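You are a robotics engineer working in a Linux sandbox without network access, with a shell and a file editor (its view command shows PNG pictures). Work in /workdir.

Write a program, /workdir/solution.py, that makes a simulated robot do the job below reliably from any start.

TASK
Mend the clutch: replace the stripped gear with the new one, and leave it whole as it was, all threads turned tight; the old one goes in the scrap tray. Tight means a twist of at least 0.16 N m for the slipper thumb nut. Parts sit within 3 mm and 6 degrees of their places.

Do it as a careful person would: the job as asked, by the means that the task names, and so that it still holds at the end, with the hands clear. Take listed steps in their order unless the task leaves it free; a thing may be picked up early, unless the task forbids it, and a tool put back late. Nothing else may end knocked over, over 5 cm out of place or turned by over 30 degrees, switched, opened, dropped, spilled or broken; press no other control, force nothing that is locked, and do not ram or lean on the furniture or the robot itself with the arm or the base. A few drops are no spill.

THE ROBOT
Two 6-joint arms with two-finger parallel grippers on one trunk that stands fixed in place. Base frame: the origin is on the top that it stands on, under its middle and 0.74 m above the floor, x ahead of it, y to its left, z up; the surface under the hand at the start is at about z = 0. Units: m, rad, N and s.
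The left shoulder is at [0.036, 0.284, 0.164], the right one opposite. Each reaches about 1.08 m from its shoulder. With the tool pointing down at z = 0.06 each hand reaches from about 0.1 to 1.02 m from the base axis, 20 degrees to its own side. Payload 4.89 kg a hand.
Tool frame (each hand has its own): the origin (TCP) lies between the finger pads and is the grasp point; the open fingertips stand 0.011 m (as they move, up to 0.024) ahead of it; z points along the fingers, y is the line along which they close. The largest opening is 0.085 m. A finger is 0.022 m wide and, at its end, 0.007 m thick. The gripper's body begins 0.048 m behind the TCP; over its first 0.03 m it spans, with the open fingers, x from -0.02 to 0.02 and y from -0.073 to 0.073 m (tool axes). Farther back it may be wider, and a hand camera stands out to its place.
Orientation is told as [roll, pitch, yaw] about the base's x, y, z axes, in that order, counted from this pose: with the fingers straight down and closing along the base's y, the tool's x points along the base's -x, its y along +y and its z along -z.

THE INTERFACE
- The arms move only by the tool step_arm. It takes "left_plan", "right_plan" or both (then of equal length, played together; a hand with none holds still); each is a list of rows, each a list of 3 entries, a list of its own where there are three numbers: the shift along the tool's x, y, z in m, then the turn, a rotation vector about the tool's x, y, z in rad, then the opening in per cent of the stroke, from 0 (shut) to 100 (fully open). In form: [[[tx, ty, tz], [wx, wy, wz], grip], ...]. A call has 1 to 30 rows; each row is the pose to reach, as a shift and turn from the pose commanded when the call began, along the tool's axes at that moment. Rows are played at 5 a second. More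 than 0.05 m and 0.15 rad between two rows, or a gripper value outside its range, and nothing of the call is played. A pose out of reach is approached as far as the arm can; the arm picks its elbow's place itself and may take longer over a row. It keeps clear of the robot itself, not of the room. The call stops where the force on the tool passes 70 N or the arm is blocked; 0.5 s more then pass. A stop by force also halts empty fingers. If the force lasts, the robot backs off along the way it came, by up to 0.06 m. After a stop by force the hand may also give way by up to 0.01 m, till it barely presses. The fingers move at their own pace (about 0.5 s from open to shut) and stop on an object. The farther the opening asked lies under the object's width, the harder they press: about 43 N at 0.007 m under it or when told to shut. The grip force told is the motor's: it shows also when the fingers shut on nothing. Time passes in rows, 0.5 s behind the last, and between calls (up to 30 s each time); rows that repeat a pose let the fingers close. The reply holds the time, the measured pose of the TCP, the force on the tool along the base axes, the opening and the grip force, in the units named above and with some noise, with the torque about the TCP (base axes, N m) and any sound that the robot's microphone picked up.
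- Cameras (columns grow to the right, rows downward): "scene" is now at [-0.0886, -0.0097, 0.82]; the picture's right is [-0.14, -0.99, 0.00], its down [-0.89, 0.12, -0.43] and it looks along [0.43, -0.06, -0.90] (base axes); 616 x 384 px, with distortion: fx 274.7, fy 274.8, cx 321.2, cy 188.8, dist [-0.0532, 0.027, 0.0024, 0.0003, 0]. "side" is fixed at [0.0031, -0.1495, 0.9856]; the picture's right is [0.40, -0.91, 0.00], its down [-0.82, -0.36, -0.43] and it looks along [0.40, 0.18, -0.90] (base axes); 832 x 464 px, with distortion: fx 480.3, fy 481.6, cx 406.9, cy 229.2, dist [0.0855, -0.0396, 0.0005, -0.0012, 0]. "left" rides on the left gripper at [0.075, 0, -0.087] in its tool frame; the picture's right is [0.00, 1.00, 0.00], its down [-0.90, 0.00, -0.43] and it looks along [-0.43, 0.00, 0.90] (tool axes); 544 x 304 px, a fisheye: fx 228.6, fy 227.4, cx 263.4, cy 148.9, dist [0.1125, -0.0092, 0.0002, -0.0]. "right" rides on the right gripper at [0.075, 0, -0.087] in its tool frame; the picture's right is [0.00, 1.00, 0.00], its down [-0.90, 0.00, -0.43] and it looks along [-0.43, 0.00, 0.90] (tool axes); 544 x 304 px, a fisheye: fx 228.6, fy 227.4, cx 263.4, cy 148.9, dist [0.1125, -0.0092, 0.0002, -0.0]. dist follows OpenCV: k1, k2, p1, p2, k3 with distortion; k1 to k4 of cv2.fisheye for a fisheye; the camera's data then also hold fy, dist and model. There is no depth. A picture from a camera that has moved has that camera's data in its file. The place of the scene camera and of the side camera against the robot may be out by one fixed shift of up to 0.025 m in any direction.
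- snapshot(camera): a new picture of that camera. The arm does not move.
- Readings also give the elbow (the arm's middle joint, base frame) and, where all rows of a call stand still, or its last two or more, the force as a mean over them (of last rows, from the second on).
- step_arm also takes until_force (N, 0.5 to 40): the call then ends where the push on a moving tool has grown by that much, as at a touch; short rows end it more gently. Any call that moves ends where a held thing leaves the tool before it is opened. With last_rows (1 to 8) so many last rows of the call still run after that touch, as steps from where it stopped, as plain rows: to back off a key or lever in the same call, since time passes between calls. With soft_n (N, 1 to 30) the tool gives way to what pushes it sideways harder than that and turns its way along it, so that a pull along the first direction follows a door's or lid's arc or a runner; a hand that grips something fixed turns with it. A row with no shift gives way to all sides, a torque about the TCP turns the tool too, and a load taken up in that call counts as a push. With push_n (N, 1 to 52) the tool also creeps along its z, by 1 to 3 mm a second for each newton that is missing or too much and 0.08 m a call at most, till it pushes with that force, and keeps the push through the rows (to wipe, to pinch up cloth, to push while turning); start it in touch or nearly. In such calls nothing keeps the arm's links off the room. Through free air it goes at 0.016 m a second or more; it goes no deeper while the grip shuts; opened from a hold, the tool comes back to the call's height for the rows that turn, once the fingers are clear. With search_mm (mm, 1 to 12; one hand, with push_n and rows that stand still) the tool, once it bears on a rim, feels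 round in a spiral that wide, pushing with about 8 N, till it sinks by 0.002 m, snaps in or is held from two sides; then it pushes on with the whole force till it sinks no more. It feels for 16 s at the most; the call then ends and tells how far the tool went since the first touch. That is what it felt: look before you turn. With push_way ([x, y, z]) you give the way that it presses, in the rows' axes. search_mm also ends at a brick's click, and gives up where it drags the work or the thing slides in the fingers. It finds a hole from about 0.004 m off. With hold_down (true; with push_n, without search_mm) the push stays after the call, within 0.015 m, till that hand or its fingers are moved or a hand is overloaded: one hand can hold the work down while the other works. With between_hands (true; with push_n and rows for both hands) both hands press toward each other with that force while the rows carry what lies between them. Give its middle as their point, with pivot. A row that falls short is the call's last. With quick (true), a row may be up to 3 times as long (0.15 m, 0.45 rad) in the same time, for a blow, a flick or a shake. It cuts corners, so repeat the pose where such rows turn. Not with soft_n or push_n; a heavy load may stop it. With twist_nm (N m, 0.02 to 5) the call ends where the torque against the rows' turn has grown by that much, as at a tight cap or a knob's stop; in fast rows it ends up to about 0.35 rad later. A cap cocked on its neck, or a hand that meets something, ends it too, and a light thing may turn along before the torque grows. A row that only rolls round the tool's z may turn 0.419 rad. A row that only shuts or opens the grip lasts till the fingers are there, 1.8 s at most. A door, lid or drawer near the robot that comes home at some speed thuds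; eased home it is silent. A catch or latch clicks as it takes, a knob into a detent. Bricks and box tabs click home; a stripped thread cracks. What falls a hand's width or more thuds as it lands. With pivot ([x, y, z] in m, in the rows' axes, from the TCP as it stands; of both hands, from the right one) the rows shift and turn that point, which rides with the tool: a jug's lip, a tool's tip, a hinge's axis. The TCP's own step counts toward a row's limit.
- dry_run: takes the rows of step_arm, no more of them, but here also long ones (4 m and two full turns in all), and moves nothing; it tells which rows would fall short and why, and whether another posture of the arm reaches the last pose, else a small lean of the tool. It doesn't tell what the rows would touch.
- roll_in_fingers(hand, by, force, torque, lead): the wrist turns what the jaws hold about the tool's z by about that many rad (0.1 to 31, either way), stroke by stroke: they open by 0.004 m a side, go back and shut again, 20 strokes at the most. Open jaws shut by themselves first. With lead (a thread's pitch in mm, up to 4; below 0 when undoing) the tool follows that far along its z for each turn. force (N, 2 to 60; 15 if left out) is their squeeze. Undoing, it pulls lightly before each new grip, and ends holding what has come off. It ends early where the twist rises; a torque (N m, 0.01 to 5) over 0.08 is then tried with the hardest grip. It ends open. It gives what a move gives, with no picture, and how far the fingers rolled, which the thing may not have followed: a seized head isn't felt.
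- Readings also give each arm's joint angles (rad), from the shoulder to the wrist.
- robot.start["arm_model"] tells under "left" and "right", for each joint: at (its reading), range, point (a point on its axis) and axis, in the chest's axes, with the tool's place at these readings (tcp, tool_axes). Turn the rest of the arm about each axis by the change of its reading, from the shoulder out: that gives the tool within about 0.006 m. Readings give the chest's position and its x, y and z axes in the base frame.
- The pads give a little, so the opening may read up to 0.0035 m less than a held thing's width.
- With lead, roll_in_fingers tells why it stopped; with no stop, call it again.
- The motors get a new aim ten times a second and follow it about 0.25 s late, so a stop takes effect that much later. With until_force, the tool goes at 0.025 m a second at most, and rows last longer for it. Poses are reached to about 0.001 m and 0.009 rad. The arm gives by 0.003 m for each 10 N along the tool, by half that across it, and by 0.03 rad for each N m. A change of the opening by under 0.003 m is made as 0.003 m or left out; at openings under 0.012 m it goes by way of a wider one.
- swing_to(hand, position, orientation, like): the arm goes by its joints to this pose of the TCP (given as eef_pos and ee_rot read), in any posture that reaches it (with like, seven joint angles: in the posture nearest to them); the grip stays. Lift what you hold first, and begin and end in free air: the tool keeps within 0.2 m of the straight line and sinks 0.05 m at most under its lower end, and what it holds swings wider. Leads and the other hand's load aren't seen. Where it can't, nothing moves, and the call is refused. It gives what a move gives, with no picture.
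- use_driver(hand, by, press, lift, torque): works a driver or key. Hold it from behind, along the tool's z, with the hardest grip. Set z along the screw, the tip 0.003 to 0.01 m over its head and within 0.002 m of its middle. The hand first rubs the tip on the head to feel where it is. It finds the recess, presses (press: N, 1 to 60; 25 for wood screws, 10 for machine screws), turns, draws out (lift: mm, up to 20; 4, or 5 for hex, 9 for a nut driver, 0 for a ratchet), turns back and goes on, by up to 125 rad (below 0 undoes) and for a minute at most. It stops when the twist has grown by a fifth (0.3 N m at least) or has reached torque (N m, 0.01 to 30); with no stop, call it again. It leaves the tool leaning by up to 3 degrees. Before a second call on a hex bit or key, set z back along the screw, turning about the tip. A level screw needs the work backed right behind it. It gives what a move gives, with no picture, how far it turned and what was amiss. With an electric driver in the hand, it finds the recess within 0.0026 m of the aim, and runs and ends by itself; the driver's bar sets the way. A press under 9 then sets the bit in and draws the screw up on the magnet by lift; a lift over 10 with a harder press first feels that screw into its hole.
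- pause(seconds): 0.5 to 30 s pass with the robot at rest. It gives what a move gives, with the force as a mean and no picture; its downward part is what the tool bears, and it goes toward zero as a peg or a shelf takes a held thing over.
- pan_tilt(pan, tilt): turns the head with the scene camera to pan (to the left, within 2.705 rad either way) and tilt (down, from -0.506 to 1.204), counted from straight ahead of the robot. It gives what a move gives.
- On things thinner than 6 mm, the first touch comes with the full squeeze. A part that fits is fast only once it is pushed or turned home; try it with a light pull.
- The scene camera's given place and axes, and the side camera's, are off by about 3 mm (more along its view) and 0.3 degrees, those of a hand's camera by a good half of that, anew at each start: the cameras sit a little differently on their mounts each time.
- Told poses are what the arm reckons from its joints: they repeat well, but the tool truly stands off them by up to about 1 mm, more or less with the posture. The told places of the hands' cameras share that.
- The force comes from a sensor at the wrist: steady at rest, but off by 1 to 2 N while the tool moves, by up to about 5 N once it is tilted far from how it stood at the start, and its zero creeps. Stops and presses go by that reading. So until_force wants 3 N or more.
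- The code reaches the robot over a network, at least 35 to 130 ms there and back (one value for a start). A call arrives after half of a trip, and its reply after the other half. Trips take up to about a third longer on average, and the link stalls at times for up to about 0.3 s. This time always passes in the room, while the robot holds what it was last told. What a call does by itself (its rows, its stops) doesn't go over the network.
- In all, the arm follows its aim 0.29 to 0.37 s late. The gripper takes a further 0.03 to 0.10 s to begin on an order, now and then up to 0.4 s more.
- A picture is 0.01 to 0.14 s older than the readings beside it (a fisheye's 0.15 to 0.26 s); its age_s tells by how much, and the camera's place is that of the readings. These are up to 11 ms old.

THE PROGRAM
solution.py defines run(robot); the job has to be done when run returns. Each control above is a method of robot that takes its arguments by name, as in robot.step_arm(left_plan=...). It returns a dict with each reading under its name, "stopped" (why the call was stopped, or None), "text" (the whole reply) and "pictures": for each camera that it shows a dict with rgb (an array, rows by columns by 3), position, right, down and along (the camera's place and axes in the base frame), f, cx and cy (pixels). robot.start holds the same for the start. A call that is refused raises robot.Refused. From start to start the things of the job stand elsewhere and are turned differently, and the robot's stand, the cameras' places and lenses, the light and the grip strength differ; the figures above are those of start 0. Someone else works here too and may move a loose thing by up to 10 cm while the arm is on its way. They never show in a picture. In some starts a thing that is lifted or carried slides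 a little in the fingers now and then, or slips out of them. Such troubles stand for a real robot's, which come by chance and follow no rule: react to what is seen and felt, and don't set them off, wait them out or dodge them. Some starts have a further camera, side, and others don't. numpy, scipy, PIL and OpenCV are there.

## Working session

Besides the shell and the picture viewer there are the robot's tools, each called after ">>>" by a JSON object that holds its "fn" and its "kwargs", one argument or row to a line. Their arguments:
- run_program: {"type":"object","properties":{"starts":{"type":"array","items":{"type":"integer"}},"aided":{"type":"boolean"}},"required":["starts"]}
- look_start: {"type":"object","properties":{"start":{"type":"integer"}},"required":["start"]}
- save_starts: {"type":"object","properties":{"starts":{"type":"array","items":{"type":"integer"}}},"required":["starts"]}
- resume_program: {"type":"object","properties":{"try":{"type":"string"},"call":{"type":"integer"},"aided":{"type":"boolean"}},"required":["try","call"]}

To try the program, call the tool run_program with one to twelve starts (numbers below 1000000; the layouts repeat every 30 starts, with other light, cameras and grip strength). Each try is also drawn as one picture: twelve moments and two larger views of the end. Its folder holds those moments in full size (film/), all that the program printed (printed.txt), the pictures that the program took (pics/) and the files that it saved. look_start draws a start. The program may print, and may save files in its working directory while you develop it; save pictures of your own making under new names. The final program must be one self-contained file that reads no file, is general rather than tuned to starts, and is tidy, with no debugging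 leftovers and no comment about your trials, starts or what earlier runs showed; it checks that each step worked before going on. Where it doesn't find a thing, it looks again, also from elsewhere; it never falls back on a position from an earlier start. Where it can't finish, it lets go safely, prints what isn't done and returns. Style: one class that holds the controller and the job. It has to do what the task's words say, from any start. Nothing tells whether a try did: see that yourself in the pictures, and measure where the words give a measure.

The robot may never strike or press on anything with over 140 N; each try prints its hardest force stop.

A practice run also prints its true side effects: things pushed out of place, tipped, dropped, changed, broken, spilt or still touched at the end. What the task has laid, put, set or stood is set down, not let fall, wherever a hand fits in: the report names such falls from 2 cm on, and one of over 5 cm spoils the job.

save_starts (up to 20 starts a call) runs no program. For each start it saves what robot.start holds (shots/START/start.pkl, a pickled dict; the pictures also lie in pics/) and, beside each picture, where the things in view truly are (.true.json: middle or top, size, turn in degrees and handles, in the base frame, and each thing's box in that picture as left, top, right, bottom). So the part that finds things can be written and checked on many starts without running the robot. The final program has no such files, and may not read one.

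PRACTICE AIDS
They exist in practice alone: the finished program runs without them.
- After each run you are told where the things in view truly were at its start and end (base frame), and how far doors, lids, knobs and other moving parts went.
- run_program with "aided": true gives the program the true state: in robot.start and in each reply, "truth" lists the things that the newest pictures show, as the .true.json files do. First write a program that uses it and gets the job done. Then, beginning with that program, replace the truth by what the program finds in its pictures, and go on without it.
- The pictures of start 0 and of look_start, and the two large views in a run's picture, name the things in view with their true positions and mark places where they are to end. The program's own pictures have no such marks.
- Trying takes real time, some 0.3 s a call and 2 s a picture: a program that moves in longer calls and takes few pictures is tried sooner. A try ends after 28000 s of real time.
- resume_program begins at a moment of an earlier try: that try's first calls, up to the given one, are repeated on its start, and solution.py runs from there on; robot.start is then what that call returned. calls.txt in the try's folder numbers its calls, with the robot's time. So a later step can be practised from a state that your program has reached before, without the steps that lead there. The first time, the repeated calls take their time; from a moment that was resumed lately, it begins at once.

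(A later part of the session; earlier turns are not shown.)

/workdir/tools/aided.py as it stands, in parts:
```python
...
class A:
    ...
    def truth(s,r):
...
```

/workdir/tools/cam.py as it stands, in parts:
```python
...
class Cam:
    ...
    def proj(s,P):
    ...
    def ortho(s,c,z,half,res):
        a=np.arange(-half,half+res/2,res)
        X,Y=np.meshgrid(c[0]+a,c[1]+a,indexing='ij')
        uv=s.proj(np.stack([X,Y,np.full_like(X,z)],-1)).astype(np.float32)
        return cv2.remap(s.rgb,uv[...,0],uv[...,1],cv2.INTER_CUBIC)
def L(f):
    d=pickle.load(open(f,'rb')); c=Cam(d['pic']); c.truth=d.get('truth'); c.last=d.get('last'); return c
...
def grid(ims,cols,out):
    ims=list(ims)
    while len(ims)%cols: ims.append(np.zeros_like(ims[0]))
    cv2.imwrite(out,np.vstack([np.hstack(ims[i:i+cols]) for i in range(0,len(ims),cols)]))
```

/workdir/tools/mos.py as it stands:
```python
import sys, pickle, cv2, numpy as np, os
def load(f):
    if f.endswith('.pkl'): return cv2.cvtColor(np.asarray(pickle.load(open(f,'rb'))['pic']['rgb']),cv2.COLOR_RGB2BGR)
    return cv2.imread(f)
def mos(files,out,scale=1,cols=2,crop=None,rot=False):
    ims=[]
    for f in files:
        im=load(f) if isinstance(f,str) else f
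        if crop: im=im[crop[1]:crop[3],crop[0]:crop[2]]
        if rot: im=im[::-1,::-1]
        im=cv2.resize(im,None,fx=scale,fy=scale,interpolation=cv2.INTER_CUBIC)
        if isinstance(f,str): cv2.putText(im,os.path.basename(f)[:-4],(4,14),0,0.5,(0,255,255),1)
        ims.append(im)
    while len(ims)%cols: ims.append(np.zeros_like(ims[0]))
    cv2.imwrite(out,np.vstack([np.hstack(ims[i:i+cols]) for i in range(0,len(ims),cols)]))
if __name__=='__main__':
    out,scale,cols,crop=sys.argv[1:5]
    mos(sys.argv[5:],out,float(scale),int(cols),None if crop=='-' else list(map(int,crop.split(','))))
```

View /workdir/view/a.png

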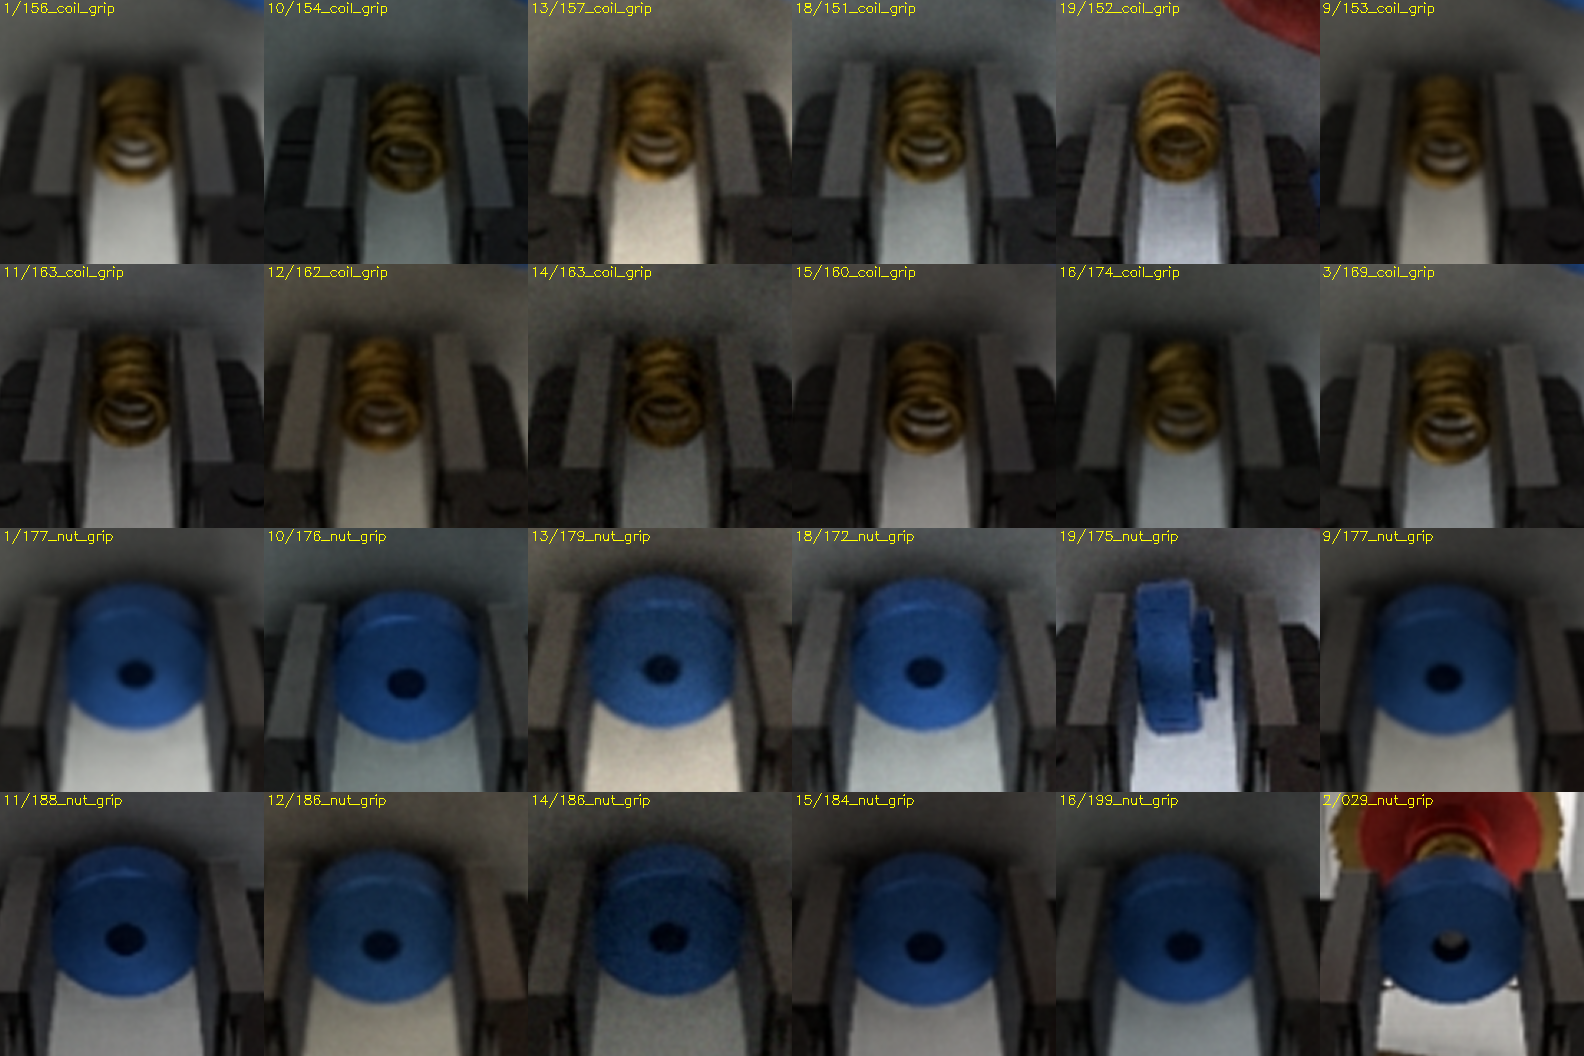

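```bash
cd /workdir && python3 - <<'E'
import json,glob,numpy as np
def things(s):
    T={}
    for f in sorted(glob.glob(f'shots/{s}/pics/*.true.json')):
        for t in json.load(open(f))['things']: T.setdefault(t['name'],t)
    return T
T=things(3)
for n,t in T.items(): print({k:v for k,v in t.items() if k!='box'})
names=set()
for s in range(30): names|=set(things(s))
print(names)
E
```

```text
{'name': 'new gear', 'centre': [0.163, 0.155, 0.02], 'size': [0.051, 0.051, 0.008], 'yaw': -100.0, 'tilt': 0, 'foot_top_z': [0.016, 0.024]}
{'name': 'pressure plate', 'centre': [0.24, 0.0, 0.093], 'size': [0.039, 0.039, 0.012], 'yaw': -90.0, 'tilt': 0, 'foot_top_z': [0.087, 0.099]}
{'name': 'slipper coil', 'centre': [0.24, 0.0, 0.107], 'size': [0.015, 0.015, 0.016], 'yaw': -90.0, 'tilt': 0, 'foot_top_z': [0.099, 0.115]}
{'name': 'slipper thumb nut', 'centre': [0.24, 0.0, 0.121], 'size': [0.026, 0.025, 0.012], 'yaw': -90.0, 'tilt': 0, 'foot_top_z': [0.115, 0.127]}
{'name': 'stripped gear', 'centre': [0.24, 0.0, 0.083], 'size': [0.051, 0.051, 0.008], 'yaw': -90.0, 'tilt': 0, 'foot_top_z': [0.079, 0.087]}
{'name': 'scrap tray', 'top': [0.332, -0.17, 0.004], 'size': [0.1, 0.12], 'yaw': -90.0}
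{'name': 'buggy wheel', 'centre': [0.6, -0.32, 0.013], 'size': [0.068, 0.068, 0.026], 'yaw': 90.0, 'tilt': 0, 'foot_top_z': [0.0, 0.026]}
{'name': 'leaflet', 'centre': [0.568, 0.002, 0.133], 'size': [0.42, 0.193, 0.265], 'yaw': -94.0, 'tilt': 0, 'foot_top_z': [0.0, 0.265]}
{'name': 'short green coil', 'centre': [0.323, 0.359, 0.042], 'size': [0.026, 0.026, 0.068], 'yaw': -90.0, 'tilt': 0, 'foot_top_z': [0.008, 0.076]}
{'name': 'rod end', 'centre': [0.323, 0.305, 0.027], 'size': [0.014, 0.012, 0.028], 'yaw': -90.0, 'tilt': 0, 'foot_top_z': [0.013, 0.041]}
{'name': 'clutch board', 'centre': [0.205, -0.205, 0.011], 'size': [0.184, 0.052, 0.021], 'yaw': -90.0, 'tilt': 0, 'foot_top_z': [0.0, 0.021]}
{'pressure plate', 'rod end', 'spring cup', 'leaflet', 'buggy wheel', 'short green coil', 'slipper coil', 'scrap tray', 'slipper thumb nut', 'new gear', 'clutch board', 'stripped gear', 'peg board', 'preload collar', 'gear board'}
```

```bash
cd /workdir && python3 - <<'E'
import json,glob,numpy as np
for s in range(30):
    T={};Ls=[]
    for f in sorted(glob.glob(f'shots/{s}/pics/*.true.json')):
        for t in json.load(open(f))['things']:
            T.setdefault(t['name'],t)
            if t['name']=='leaflet' and t['centre'] not in [l['centre'] for l in Ls]: Ls.append(t)
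    S=np.array((T.get('stripped gear') or T.get('slipper thumb nut') or {'centre':[9,9]})['centre'][:2])
    f=lambda n,k='centre': ((np.array(T[n][k][:2])-S).round(3).tolist(),T[n]['yaw']) if n in T else None
    print(s,S,'leaf',[((np.array(l['centre'][:2])-S).round(3).tolist(),l['yaw']) for l in Ls if abs(l['centre'][1]-S[1])<.2],'tray',f('scrap tray','top'),'gb',f('gear board'),'new',f('new gear'))
E
python3 tools/mos.py view/a.png 0.75 4 - runs/01[45]*/*overview.pkl
```

```text
0 [0.24 0.  ] leaf [([0.316, 0.046], -90.0)] tray ([0.092, -0.17], -90.0) gb None new ([-0.008, 0.137], -109.0)
1 [0.24 0.05] leaf [([0.329, 0.046], -87.0)] tray ([0.092, -0.17], -90.0) gb ([0.084, 0.143], -84.0) new ([0.041, 0.139], -84.0)
2 [0.24 0.  ] leaf [([0.293, 0.059], -92.0)] tray ([0.092, -0.17], -90.0) gb None new ([0.021, 0.185], -101.0)
3 [0.24 0.  ] leaf [([0.328, 0.002], -94.0)] tray ([0.092, -0.17], -90.0) gb None new ([-0.077, 0.155], -100.0)
4 [ 0.19 -0.05] leaf [([0.301, 0.055], -88.0)] tray ([0.092, -0.17], -90.0) gb None new ([-0.014, 0.196], -91.0)
5 [0.24 0.05] leaf [([0.302, -0.008], -86.0)] tray ([0.092, -0.17], -90.0) gb None new ([-0.042, 0.157], -92.0)
6 [0.24 0.  ] leaf [([0.289, -0.059], -91.0)] tray ([0.092, -0.17], -90.0) gb None new ([-0.145, 0.137], -76.0)
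7 [0.24 0.  ] leaf [([0.318, -0.033], -96.0)] tray ([0.092, -0.17], -90.0) gb None new ([-0.056, 0.177], -76.0)
8 [ 0.24 -0.05] leaf [([0.272, -0.002], -91.0)] tray ([0.092, -0.17], -90.0) gb ([0.06, 0.163], -119.0) new ([0.021, 0.185], -119.0)
9 [0.19 0.05] leaf [([0.335, -0.03], -90.0)] tray ([0.092, -0.17], -90.0) gb ([0.017, 0.152], -107.0) new ([-0.025, 0.165], -107.0)
10 [0.19 0.1 ] leaf [([0.298, -0.035], -84.0)] tray ([0.092, -0.17], -90.0) gb None new ([-0.125, 0.099], -74.0)
11 [ 0.24 -0.05] leaf [([0.311, -0.046], -87.0)] tray ([0.092, -0.17], -90.0) gb None new ([-0.087, 0.171], -59.0)
12 [0.24 0.  ] leaf [([0.329, 0.02], -91.0)] tray ([0.092, -0.17], -90.0) gb ([0.119, 0.129], -91.0) new ([0.075, 0.129], -91.0)
13 [0.19 0.05] leaf [([0.321, 0.023], -91.0)] tray ([0.092, -0.17], -90.0) gb None new ([-0.088, 0.207], -108.0)
14 [0.24 0.05] leaf [([0.315, -0.006], -90.0)] tray ([0.092, -0.17], -90.0) gb None new ([0.059, 0.114], -116.0)
15 [0.19 0.  ] leaf [([0.297, -0.017], -87.0)] tray ([0.092, -0.17], -90.0) gb None new ([-0.117, 0.151], -56.0)
16 [0.19 0.05] leaf [([0.332, -0.015], -91.0)] tray ([0.092, -0.17], -90.0) gb None new ([-0.016, 0.205], -99.0)
17 [0.24 0.  ] leaf [([0.314, 0.031], -93.0)] tray ([0.092, -0.17], -90.0) gb None new ([-0.026, 0.163], -69.0)
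18 [0.24 0.05] leaf [([0.297, 0.037], -96.0)] tray ([0.092, -0.17], -90.0) gb None new ([-0.137, 0.054], -52.0)
19 [ 0.14 -0.05] leaf [([0.324, -0.046], -94.0)] tray ([0.092, -0.17], -90.0) gb ([0.094, 0.178], -115.0) new ([0.054, 0.196], -115.0)
20 [0.24 0.  ] leaf [([0.312, 0.072], -90.0)] tray ([0.092, -0.17], -90.0) gb None new ([-0.002, 0.159], -121.0)
21 [0.19 0.05] leaf [([0.329, -0.01], -87.0)] tray ([0.092, -0.17], -90.0) gb None new ([0.03, 0.144], -123.0)
22 [ 0.24 -0.05] leaf [([0.318, 0.07], -87.0)] tray ([0.092, -0.17], -90.0) gb None new ([-0.056, 0.134], -62.0)
23 [0.24 0.  ] leaf [([0.327, 0.05], -85.0)] tray ([0.092, -0.17], -90.0) gb None new ([0.002, 0.194], -79.0)
24 [0.24 0.  ] leaf [([0.32, 0.003], -82.0)] tray ([0.092, -0.17], -90.0) gb None new ([-0.077, 0.208], -108.0)
25 [0.24 0.  ] leaf [([0.284, -0.02], -89.0)] tray ([0.092, -0.17], -90.0) gb None new ([-0.054, 0.172], -90.0)
26 [0.24 0.  ] leaf [([0.312, -0.001], -94.0)] tray ([0.092, -0.17], -90.0) gb None new ([-0.005, 0.171], -119.0)
27 [0.24 0.  ] leaf [([0.316, 0.033], -97.0)] tray ([0.092, -0.17], -90.0) gb None new ([-0.039, 0.144], -73.0)
28 [0.24 0.  ] leaf [([0.317, -0.009], -85.0)] tray ([0.092, -0.17], -90.0) gb None new ([-0.151, 0.136], -54.0)
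29 [0.19 0.  ] leaf [([0.3, 0.015], -98.0)] tray ([0.092, -0.17], -90.0) gb ([0.025, 0.156], -108.0) new ([-0.017, 0.17], -108.0)
```

View /workdir/view/a.png

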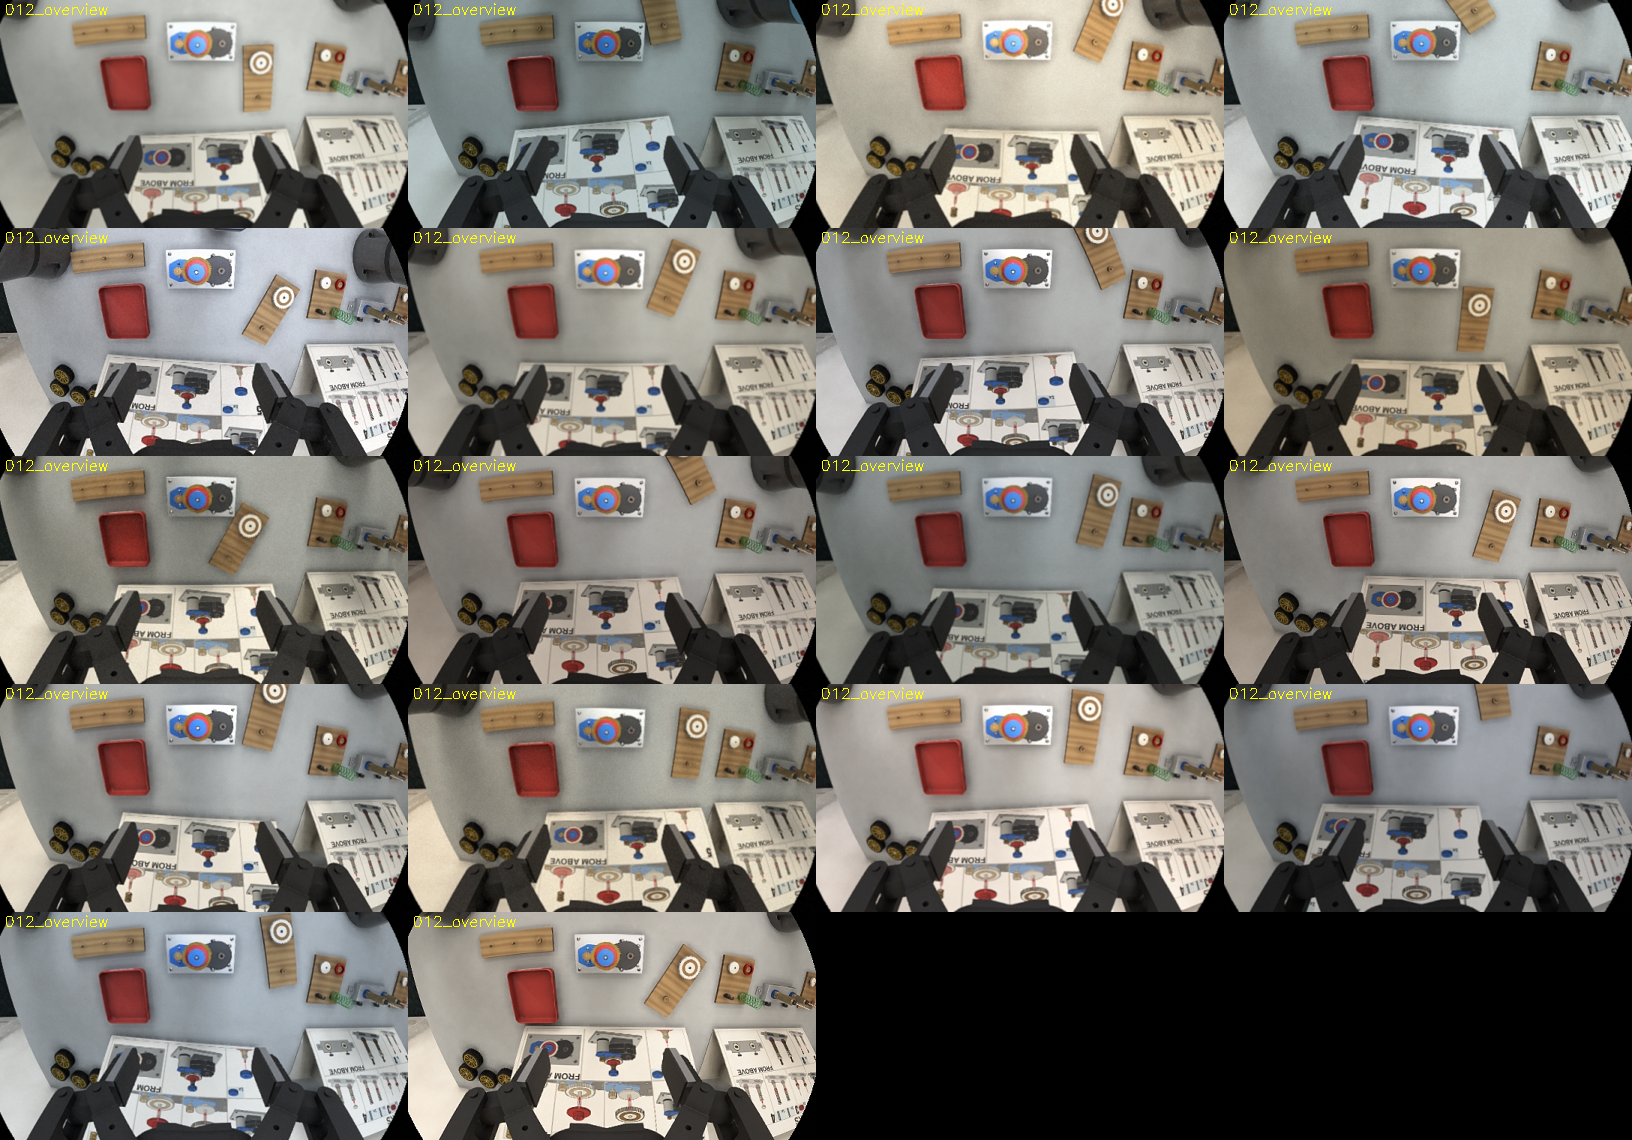

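```bash
cd /workdir && cat > tools/col.py <<'E'
import sys,glob; sys.path.insert(0,'tools')
from cam import *
from collections import defaultdict
N={'nut':'slipper thumb nut','coil':'slipper coil','plate':'pressure plate','stripped':'stripped gear','new':'new gear'}
def wb(rgb):
    im=rgb.astype(np.float32); px=im[::3,::3].reshape(-1,3); mx=px.max(1); mn=px.min(1)
    g=px[(mx>60)&(mx<250)&(mn>0.65*mx)]; k=np.median(g/g.mean(1,keepdims=True),0)
    return im/k,k,np.median(g)
St=defaultdict(list); t=np.linspace(0,2*np.pi,24,endpoint=False)
Z={'nut':[('nut',.009,.006)],'plate':[('plate',.015,-.002)],'coil':[('coil',.0063,.007)],'stripped':[('old',.008,.004),('oldring',.015,.004)],'new':[('new',.008,.004),('newring',.015,.004),('wood',.032,-.012)]}
K=[]
for f in sorted(glob.glob('runs/01[45]*/*.pkl')):
    tag=f.split('/')[-1][4:-4].split('_')
    if tag[-1] not in('hi','lo','left','held','scene','tray'): continue
    c=L(f); im,k,v=wb(c.rgb); hsv=cv2.cvtColor(cv2.GaussianBlur(im,(0,0),0.6)/v,cv2.COLOR_RGB2HSV); K.append([*k,v])
    for p in ([tag[0]] if tag[0] in N else N if tag[0]=='scene' else []):
        C=np.array(c.truth[N[p]]['centre'])
        if tag[0]=='scene': continue
        for nm,r,z in Z[p]:
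            tt=t if tag[-1]!='held' or 'gear' in N[p] else c.last['right_ee_rot'][2]+np.array([0,.2,-.2,np.pi,3,3.3])
            uv=c.proj(C+np.c_[r*np.cos(tt),r*np.sin(tt),z+0*tt]).round().astype(int)
            if (uv<0).any() or (uv>=[544,304]).any(): continue
            h=hsv[uv[:,1],uv[:,0]].copy(); h[:,0]=(h[:,0]+60)%360-60
            St[nm+('_held' if tag[-1]=='held' else '')].append(np.median(h,0))
    if tag[0]=='tray':
        uv=c.proj([c.last['right_eef_pos'][0],c.last['right_eef_pos'][1],0.004]).round().astype(int); h=hsv[uv[1],uv[0]].copy(); h[0]=(h[0]+60)%360-60; St['tray'].append(h)
np.set_printoptions(precision=2,suppress=True)
for k,v in sorted(St.items()):
    v=np.array(v); print(f'{k:14s}',len(v),*[np.percentile(v[:,i],[0,5,50,95,100]) for i in range(3)])
print(np.percentile(K,[0,5,50,95,100],axis=0))
E
python3 tools/col.py
```

```text
Traceback (most recent call last):
  File "/workdir/tools/col.py", line 17, in <module>
    C=np.array(c.truth[N[p]]['centre'])
               ~~~~~~~^^^^^^
KeyError: 'slipper coil'
```

```bash
cd /workdir && python3 - <<'E'
import sys,glob; sys.path.insert(0,'tools')
from cam import *
ims=[]
for f in sorted(glob.glob('runs/01[45]*/*scene.pkl'))[:12]:
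    c=L(f); S=c.truth['stripped gear']['centre']
    im=c.ortho([S[0]+.03,S[1]],0.0,0.27,0.00135); ims.append(cv2.cvtColor(im[::-1,::-1],cv2.COLOR_RGB2BGR))
grid(ims,4,'view/a.png')
E
```

```text
(no output)
```

View /workdir/view/a.png

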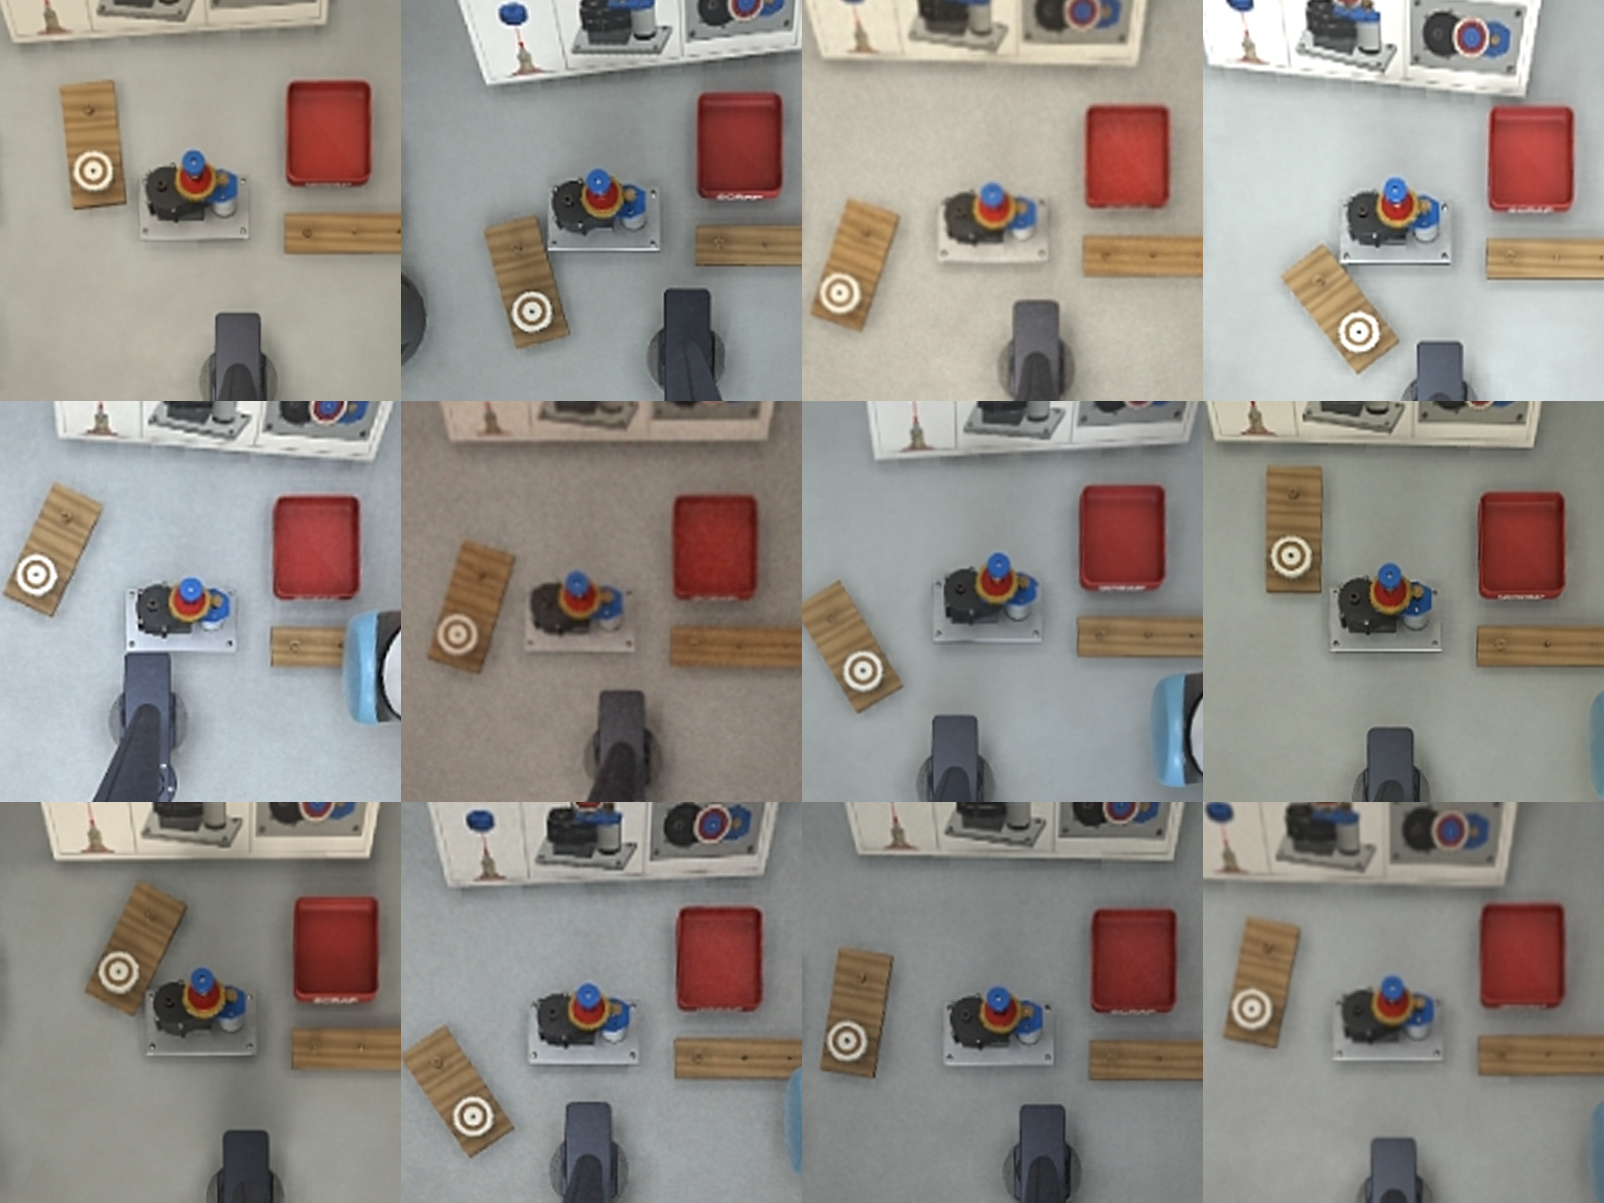

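```bash
cd /workdir && sed -i "s/for p in (\[tag\[0\]\] if tag\[0\] in N else N if tag\[0\]=='scene' else \[\]):/for p in ([tag[0]] if tag[0] in N else []):/" tools/col.py && python3 tools/col.py
```

```text
coil           106 [29.21 33.3  37.28 39.42 53.07] [0.03 0.3  0.55 0.7  0.72] [0.56 0.71 0.84 0.94 1.05]
coil_held      34 [ 31.74  33.83  37.05  76.49 127.07] [0.24 0.35 0.45 0.66 0.77] [0.33 0.38 0.58 0.76 0.87]
new            51 [16.82 32.84 35.96 39.35 44.06] [0.05 0.06 0.08 0.12 0.13] [0.86 0.9  1.07 1.3  1.52]
new_held       17 [34.37 34.45 38.06 40.93 41.23] [0.09 0.09 0.12 0.13 0.14] [0.61 0.61 0.7  0.84 0.88]
newring        51 [29.72 29.87 30.64 31.06 31.08] [0.34 0.36 0.48 0.51 0.55] [0.52 0.54 0.68 0.81 0.95]
newring_held   17 [30.07 30.15 30.8  31.39 31.78] [0.47 0.47 0.5  0.54 0.54] [0.39 0.4  0.47 0.54 0.57]
nut            87 [202.76 211.87 216.68 217.58 219.35] [0.34 0.54 0.73 0.76 0.79] [0.78 0.83 1.16 1.57 1.65]
nut_held       34 [215.78 216.33 216.81 218.07 218.41] [0.67 0.68 0.72 0.78 0.8 ] [0.6  0.64 0.81 1.14 1.25]
old            51 [39.44 39.94 40.86 42.28 42.67] [0.61 0.63 0.65 0.68 0.7 ] [0.65 0.68 0.84 1.1  1.12]
old_held       17 [39.86 40.17 40.86 41.51 41.7 ] [0.66 0.66 0.68 0.71 0.71] [0.48 0.5  0.56 0.62 0.64]
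oldring        51 [30.21 30.38 30.94 32.78 33.43] [0.48 0.48 0.5  0.54 0.55] [0.53 0.57 0.71 0.82 0.86]
oldring_held   17 [30.46 30.52 31.07 32.5  32.95] [0.49 0.49 0.51 0.54 0.55] [0.39 0.4  0.48 0.52 0.53]
plate          104 [ 0.51  0.98  2.29  3.32 14.55] [0.06 0.64 0.74 0.78 0.79] [0.24 0.76 0.99 1.4  1.52]
plate_held     34 [1.05 1.23 2.66 3.85 6.77] [0.71 0.73 0.81 0.85 0.85] [0.49 0.51 0.56 0.62 0.68]
tray           17 [-0.01  0.46  2.26  3.12  3.12] [0.54 0.55 0.58 0.63 0.63] [0.93 0.94 1.02 1.12 1.13]
wood           51 [ 30.27  30.57  31.23 124.39 219.44] [0.04 0.04 0.41 0.43 0.44] [0.62 0.63 0.73 0.97 1.01]
wood_held      17 [30.76 30.76 33.23 38.31 40.59] [0.08 0.08 0.1  0.17 0.18] [0.59 0.61 0.8  0.99 1.05]
[[  0.93   0.99   0.9   97.  ]
 [  0.94   1.     0.91 120.45]
 [  1.     1.01   0.98 154.  ]
 [  1.06   1.03   1.04 190.  ]
 [  1.09   1.03   1.05 206.  ]]
```

```bash
cd /workdir && cat > tools/vis.py <<'E'
from collections import namedtuple
from types import SimpleNamespace

import cv2
import numpy as np
from scipy.optimize import least_squares
from scipy.spatial.transform import Rotation

# Colours as (hue, hue tolerance, least saturation), after balancing on the grey bench.
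BLUE, RED, BRASS, BROWN = (217, 20, 0.45), (2, 14, 0.40), (41, 12, 0.45), (31, 10, 0.25)

Part = namedtuple('Part', 'name radius height colour bands contrast rims')
NUT = Part('thumb nut', 0.013, 0.012, BLUE, None, (-1, 0, 1), ((0.013, 0.0035, 0.012, 1),))
COIL = Part('coil', 0.0075, 0.016, BRASS, None, (0.3, 0.7, -1), ((0.0075, 0.001, 0.015, 1),))
PLATE = Part('pressure plate', 0.0195, 0.012, RED, None, (1, -1, 0), ((0.0195, 0.0, 0.003, 1),))
RING = ((0.0117, 0.008, 0.008, 1), (0.0185, 0.008, 0.008, -1))
OLD = Part('stripped gear', 0.0255, 0.008, BRASS, None, (0, 1, -1), RING)
NEW = Part('new gear', 0.0255, 0.008, BROWN, None, (0, 0.3, 0.7), RING)


def make_view(picture, mount=np.zeros(6)):
    axes = Rotation.from_matrix([picture['right'], picture['down'], picture['along']]).as_matrix()
    rgb = np.asarray(picture['rgb'], np.float32)
    some = rgb[::3, ::3].reshape(-1, 3)
    grey = some[(some.max(1) > 50) & (some.max(1) < 250) & (some.min(1) > 0.6 * some.max(1))]
    level = np.median(grey)
    cast = np.median(grey / grey.mean(1, keepdims=True), axis=0)
    view = SimpleNamespace(rgb=rgb / (cast * level), eye=np.array(picture['position'], float), axes=axes,
                           focal=np.array([picture['f'], picture.get('fy', picture['f'])]),
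                           middle=np.array([picture['cx'], picture['cy']]),
                           dist=list(picture.get('dist', [0] * 5)), fisheye=picture.get('model') == 'fisheye')
    return remount(view, mount)


def remount(view, mount):
    moved = dict(eye=view.eye + mount[:3] @ view.axes, axes=Rotation.from_rotvec(mount[3:]).as_matrix() @ view.axes)
    return SimpleNamespace(**{**vars(view), **moved})


def project(view, points):
    x, y, z = np.moveaxis((np.asarray(points, float) - view.eye) @ view.axes.T, -1, 0)
    if view.fisheye:
        r = np.hypot(x, y) + 1e-12
        angle = np.arctan2(r, z)
        scale = angle * np.polyval([*view.dist[3::-1], 1], angle ** 2) / r
        flat = x * scale, y * scale
    else:
        k1, k2, p1, p2, k3 = view.dist
        x, y = x / z, y / z
        rr = x * x + y * y
        scale = np.polyval([k3, k2, k1, 1], rr)
        flat = x * scale + 2 * p1 * x * y + p2 * (rr + 2 * x * x), y * scale + p1 * (rr + 2 * y * y) + 2 * p2 * x * y
    return np.stack(flat, -1) * view.focal + view.middle


def sample(image, pixels):
    return cv2.remap(image, pixels.astype(np.float32), None, cv2.INTER_CUBIC, borderValue=0)


def trace(view, part, foot, span):
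    angles = np.linspace(0, 2 * np.pi, 72, endpoint=False)
    out = np.c_[np.cos(angles), np.sin(angles), 0 * angles]
    along = np.cross([0, 0, 1], out)
    image = view.rgb @ np.float32(part.contrast)
    steps = np.arange(-span - 2, span + 2.01, 0.25)
    found = []
    for radius, low, high, sign in part.rims:
        facing = np.sum(out * (view.eye - foot), 1) > radius
        rim = radius * out + np.outer(np.where(facing, low, high), [0, 0, 1])
        pixels = project(view, foot + rim)
        tangent = project(view, foot + rim + 1e-4 * along) - pixels
        normal = np.c_[-tangent[:, 1], tangent[:, 0]] / np.linalg.norm(tangent, axis=1, keepdims=True)
        profile = sign * sample(image, pixels[:, None] + steps[:, None] * normal[:, None])
        fall = -np.gradient(cv2.GaussianBlur(profile, (17, 1), 3), axis=1)
        k = 8 + fall[:, 8:-8].argmax(1)
        a, b, c = (fall[np.arange(len(k)), k + i] for i in (-1, 0, 1))
        shift = steps[k] + 0.125 * (c - a) / np.maximum(2 * b - a - c, 1e-6)
        good = (b > 0.004) & (b >= a) & (b >= c)
        found.append(np.c_[rim, pixels + shift[:, None] * normal, normal, b][good])
    return np.vstack(found)


def fit(view, part, foot, keep=None, free=2):
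    foot = np.array(foot, float)
    for span in (4, 2.5, 1.5):
        edge = trace(view, part, foot, span)
        if keep is not None:
            edge = edge[keep(foot + edge[:, :3])]
        if len(edge) < 8:
            return foot, 0, 0
        misses = lambda d: np.sum((project(view, foot + np.r_[d, [0] * (3 - free)] + edge[:, :3]) - edge[:, 3:5]) * edge[:, 5:7], 1)
        best = least_squares(misses, np.zeros(free), loss='soft_l1', f_scale=0.3, x_scale=1e-3)
        foot[:free] += best.x
    return foot, np.sum(np.abs(best.fun) < 0.8) / (72 * len(part.rims)), np.median(best.fun)


def calibrate(views, foot):
    mid = np.array([0, 0, 0.008])
    seen = [project(v, fit(v, NUT, foot)[0] + mid) for v in views]
    def misses(p):
        off = [project(remount(v, p[2:]), [*p[:2], foot[2]] + mid) - s for v, s in zip(views, seen)]
        return np.r_[np.ravel(off) / 0.2, p[2:5] / 0.002, p[5:] / 0.003]
    best = least_squares(misses, np.r_[foot[:2], np.zeros(6)], x_scale=1e-3)
    return best.x[:2], best.x[2:], best.fun[:-6] * 0.2
E
cat > tools/t1.py <<'E'
import sys,glob,pickle,time; sys.path.insert(0,'tools')
from vis import *
from collections import defaultdict
np.set_printoptions(precision=2,suppress=True,linewidth=200)
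N={'nut':('slipper thumb nut',NUT),'coil':('slipper coil',COIL),'plate':('pressure plate',PLATE),'stripped':('stripped gear',OLD),'new':('new gear',NEW)}
ld=lambda f: pickle.load(open(f,'rb'))
St=defaultdict(list); CAL={}
for d in sorted(glob.glob('runs/01[45]*')):
    D=[ld(f) for f in sorted(glob.glob(d+'/*cal.pkl'))+glob.glob(d+'/*overview.pkl')]
    S=np.array(D[0]['truth']['stripped gear']['centre'][:2])
    s,m,res=calibrate([make_view(x['pic']) for x in D],np.r_[S,.115]); CAL[d]=(s,m)
    print(d[5:],(s-S)*1e3,m*1e3,np.abs(res).max().round(2))
    for f in sorted(glob.glob(d+'/*.pkl')):
        tag=f.split('/')[-1][4:-4].split('_')
        if tag[-1] not in('hi','lo','left'): continue
        x=ld(f); n,P=N[tag[0]]; t=x['truth'][n]
        if t['tilt']>3: continue
        C=np.array(t['centre'])-[0,0,P.height/2]; v=make_view(x['pic'],m)
        t0=time.time(); p,q,b=fit(v,P,C+[.001,-.001,0]); 
        y=x['last']['right_ee_rot'][2]; e=(p-C)[:2]-(s-S); e=np.array([[np.cos(y),np.sin(y)],[-np.sin(y),np.cos(y)]])@e
        St[(tag[0],tag[1],C[2]>.05)].append([*e*1e3,q,b*np.linalg.norm(v.eye-C)/v.focal[0]*1e3])
pickle.dump(CAL,open('view/cal.pkl','wb'))
for k,v in sorted(St.items()):
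    v=np.array(v); print(f'{k[0]:8s} {k[1]:4s} {int(k[2])}',len(v),*[np.percentile(v[:,i],[0,15,50,85,100]) for i in range(3)],np.median(v[:,3]).round(2))
print(time.time()-t0)
E
python3 tools/t1.py
```

```text
014_start1 [ 0.08 -0.82] [ 0.29  0.41 -1.08 -0.25  1.66  2.03] 0.45
014_start10 [-0.36  0.28] [-1.09  0.58 -0.54 -0.09 -1.84 -0.48] 0.36
014_start13 [ 0.07 -0.48] [ 0.6   1.91  0.44  1.23 -0.88 -1.61] 0.42
014_start18 [0.28 0.01] [-0.3   1.71  0.65  1.14 -3.   -2.26] 0.15
014_start19 [ 0.29 -0.3 ] [ 1.75  1.24 -0.7   0.01 -1.04  1.06] 0.31
014_start9 [ 0.58 -0.41] [ 0.85  0.31 -0.85 -0.22 -1.44  0.1 ] 0.34
015_start11 [-0.12 -0.3 ] [ 1.22  1.12 -0.94 -0.1  -1.15  1.5 ] 0.29
015_start12 [ 0.54 -0.26] [ 1.92  0.57  1.15  1.29 -1.92 -1.44] 0.45
015_start14 [ 0.26 -0.08] [-0.6   1.54  0.4   0.85 -1.36 -1.82] 0.08
015_start15 [0.51 0.02] [-0.29  0.16  1.01  0.76  1.16  0.48] 0.13
015_start16 [0.21 0.66] [ 0.83  0.78 -0.11  0.31 -1.27 -0.83] 0.18
015_start2 [0.64 0.01] [-0.33 -0.02 -1.29 -0.57 -0.98 -1.36] 0.44
015_start3 [0.4  0.39] [ 0.26 -0.25  3.3   1.92 -2.01 -1.33] 0.11
015_start4 [-0.46 -0.28] [-0.01 -2.6  -3.45 -3.01 -0.26  0.03] 0.23
015_start5 [-0.13  0.67] [ 1.32 -0.09  0.71  0.73 -0.43  0.83] 0.38
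015_start6 [-0.05 -0.18] [ 0.23  0.32 -1.02 -0.52 -4.46 -3.58] 0.15
015_start7 [-0.58 -0.29] [ 1.63  0.53 -1.75 -0.68 -2.24 -0.61] 0.36
015_start8 [-0.5   0.15] [ 0.    0.22 -2.09 -1.14 -0.74 -0.15] 0.21
coil     hi   0 19 [-0.11  0.2   0.31  0.75  1.14] [-1.28 -0.85 -0.25  0.21  0.47] [0.18 0.21 0.31 0.41 0.53] 1.17
coil     hi   1 17 [0.07 0.64 0.8  1.11 1.69] [-0.63 -0.4  -0.2   0.11  0.19] [0.36 0.46 0.51 0.58 0.6 ] 0.1
coil     left 0 17 [-0.48 -0.03  0.63  0.94  1.49] [-0.91 -0.46 -0.19  0.52  0.84] [0.   0.   0.11 0.43 0.46] 0.85
coil     left 1 17 [0.15 0.32 0.62 0.75 0.89] [-0.54 -0.31 -0.    0.39  0.63] [0.57 0.64 0.71 0.74 0.78] 0.26
coil     lo   0 19 [-1.84  0.14  0.61  1.27  2.7 ] [-0.48 -0.39  0.24  0.52  0.89] [0.   0.   0.1  0.32 0.42] 0.83
coil     lo   1 17 [0.49 0.95 1.37 1.55 1.78] [-0.37 -0.33 -0.23 -0.08 -0.01] [0.32 0.41 0.44 0.52 0.65] -0.24
new      hi   0 17 [-0.4  -0.17  0.23  0.51  1.02] [-1.09 -0.75 -0.23 -0.03  0.05] [1. 1. 1. 1. 1.] -0.32
new      left 1 17 [-0.38 -0.07  0.18  0.42  0.43] [-0.59 -0.54 -0.2   0.27  0.46] [0.62 0.87 0.92 0.94 0.97] -0.33
new      lo   0 17 [-0.46 -0.21  0.2   0.37  0.59] [-0.68 -0.47  0.08  0.26  0.46] [0.67 0.82 1.   1.   1.  ] -0.34
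nut      hi   0 16 [-1.    0.05  0.45  0.92  1.36] [-0.72 -0.58 -0.16  0.41  0.85] [0.65 0.77 0.92 1.   1.  ] 0.62
nut      hi   1 18 [-0.17 -0.08  0.04  0.22  0.33] [-0.49 -0.29 -0.04  0.1   0.18] [0.86 0.99 1.   1.   1.  ] 0.13
nut      left 0 17 [-1.14 -0.6  -0.14  0.12  0.21] [-0.44 -0.34  0.12  0.48  0.73] [0.56 0.62 0.76 0.8  0.81] 0.21
nut      lo   0 16 [-0.96 -0.47 -0.05  0.21  0.43] [-0.55 -0.35  0.07  0.55  0.79] [0.56 0.63 0.76 0.79 0.81] 0.24
nut      lo   1 18 [-0.17 -0.11  0.05  0.23  0.35] [-0.54 -0.23  0.01  0.09  0.17] [0.88 1.   1.   1.   1.  ] 0.13
plate    hi   0 18 [-0.41 -0.34  0.14  0.74  0.94] [-1.3  -0.6  -0.14  0.39  0.53] [0.96 1.   1.   1.   1.  ] 0.43
plate    hi   1 17 [0.01 0.21 0.67 0.94 1.51] [-0.48 -0.26 -0.04  0.49  0.62] [0.51 0.74 0.85 0.93 0.94] 0.35
plate    left 0 17 [-0.13  0.15  0.49  1.    1.51] [-0.39 -0.29 -0.15  0.24  0.42] [0.49 0.62 0.74 0.91 1.  ] 0.43
plate    left 1 17 [-0.42 -0.04  0.55  0.97  1.51] [-0.56 -0.37 -0.02  0.25  0.57] [0.46 0.56 0.65 0.89 0.93] 0.43
plate    lo   0 18 [-5.31  0.1   0.68  1.12  2.88] [-0.71 -0.34 -0.    0.61  5.66] [0.35 0.6  0.7  0.89 1.  ] 0.44
plate    lo   1 17 [0.2  0.28 0.5  0.67 1.76] [-0.26 -0.21  0.01  0.22  0.39] [0.5  0.67 0.83 0.91 0.96] 0.32
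stripped hi   1 17 [-0.22 -0.13 -0.04  0.21  0.37] [-0.66 -0.4  -0.05  0.2   0.44] [0.81 0.83 0.88 0.91 0.92] -0.29
stripped left 0 17 [-0.34 -0.26  0.07  0.44  0.66] [-0.52 -0.28  0.01  0.35  0.52] [0.67 0.73 0.92 1.   1.  ] -0.29
stripped lo   1 17 [-0.23 -0.14  0.12  0.34  0.45] [-0.62 -0.3  -0.09  0.12  0.22] [0.63 0.71 0.82 0.94 0.97] -0.33
0.0160977840423584
```

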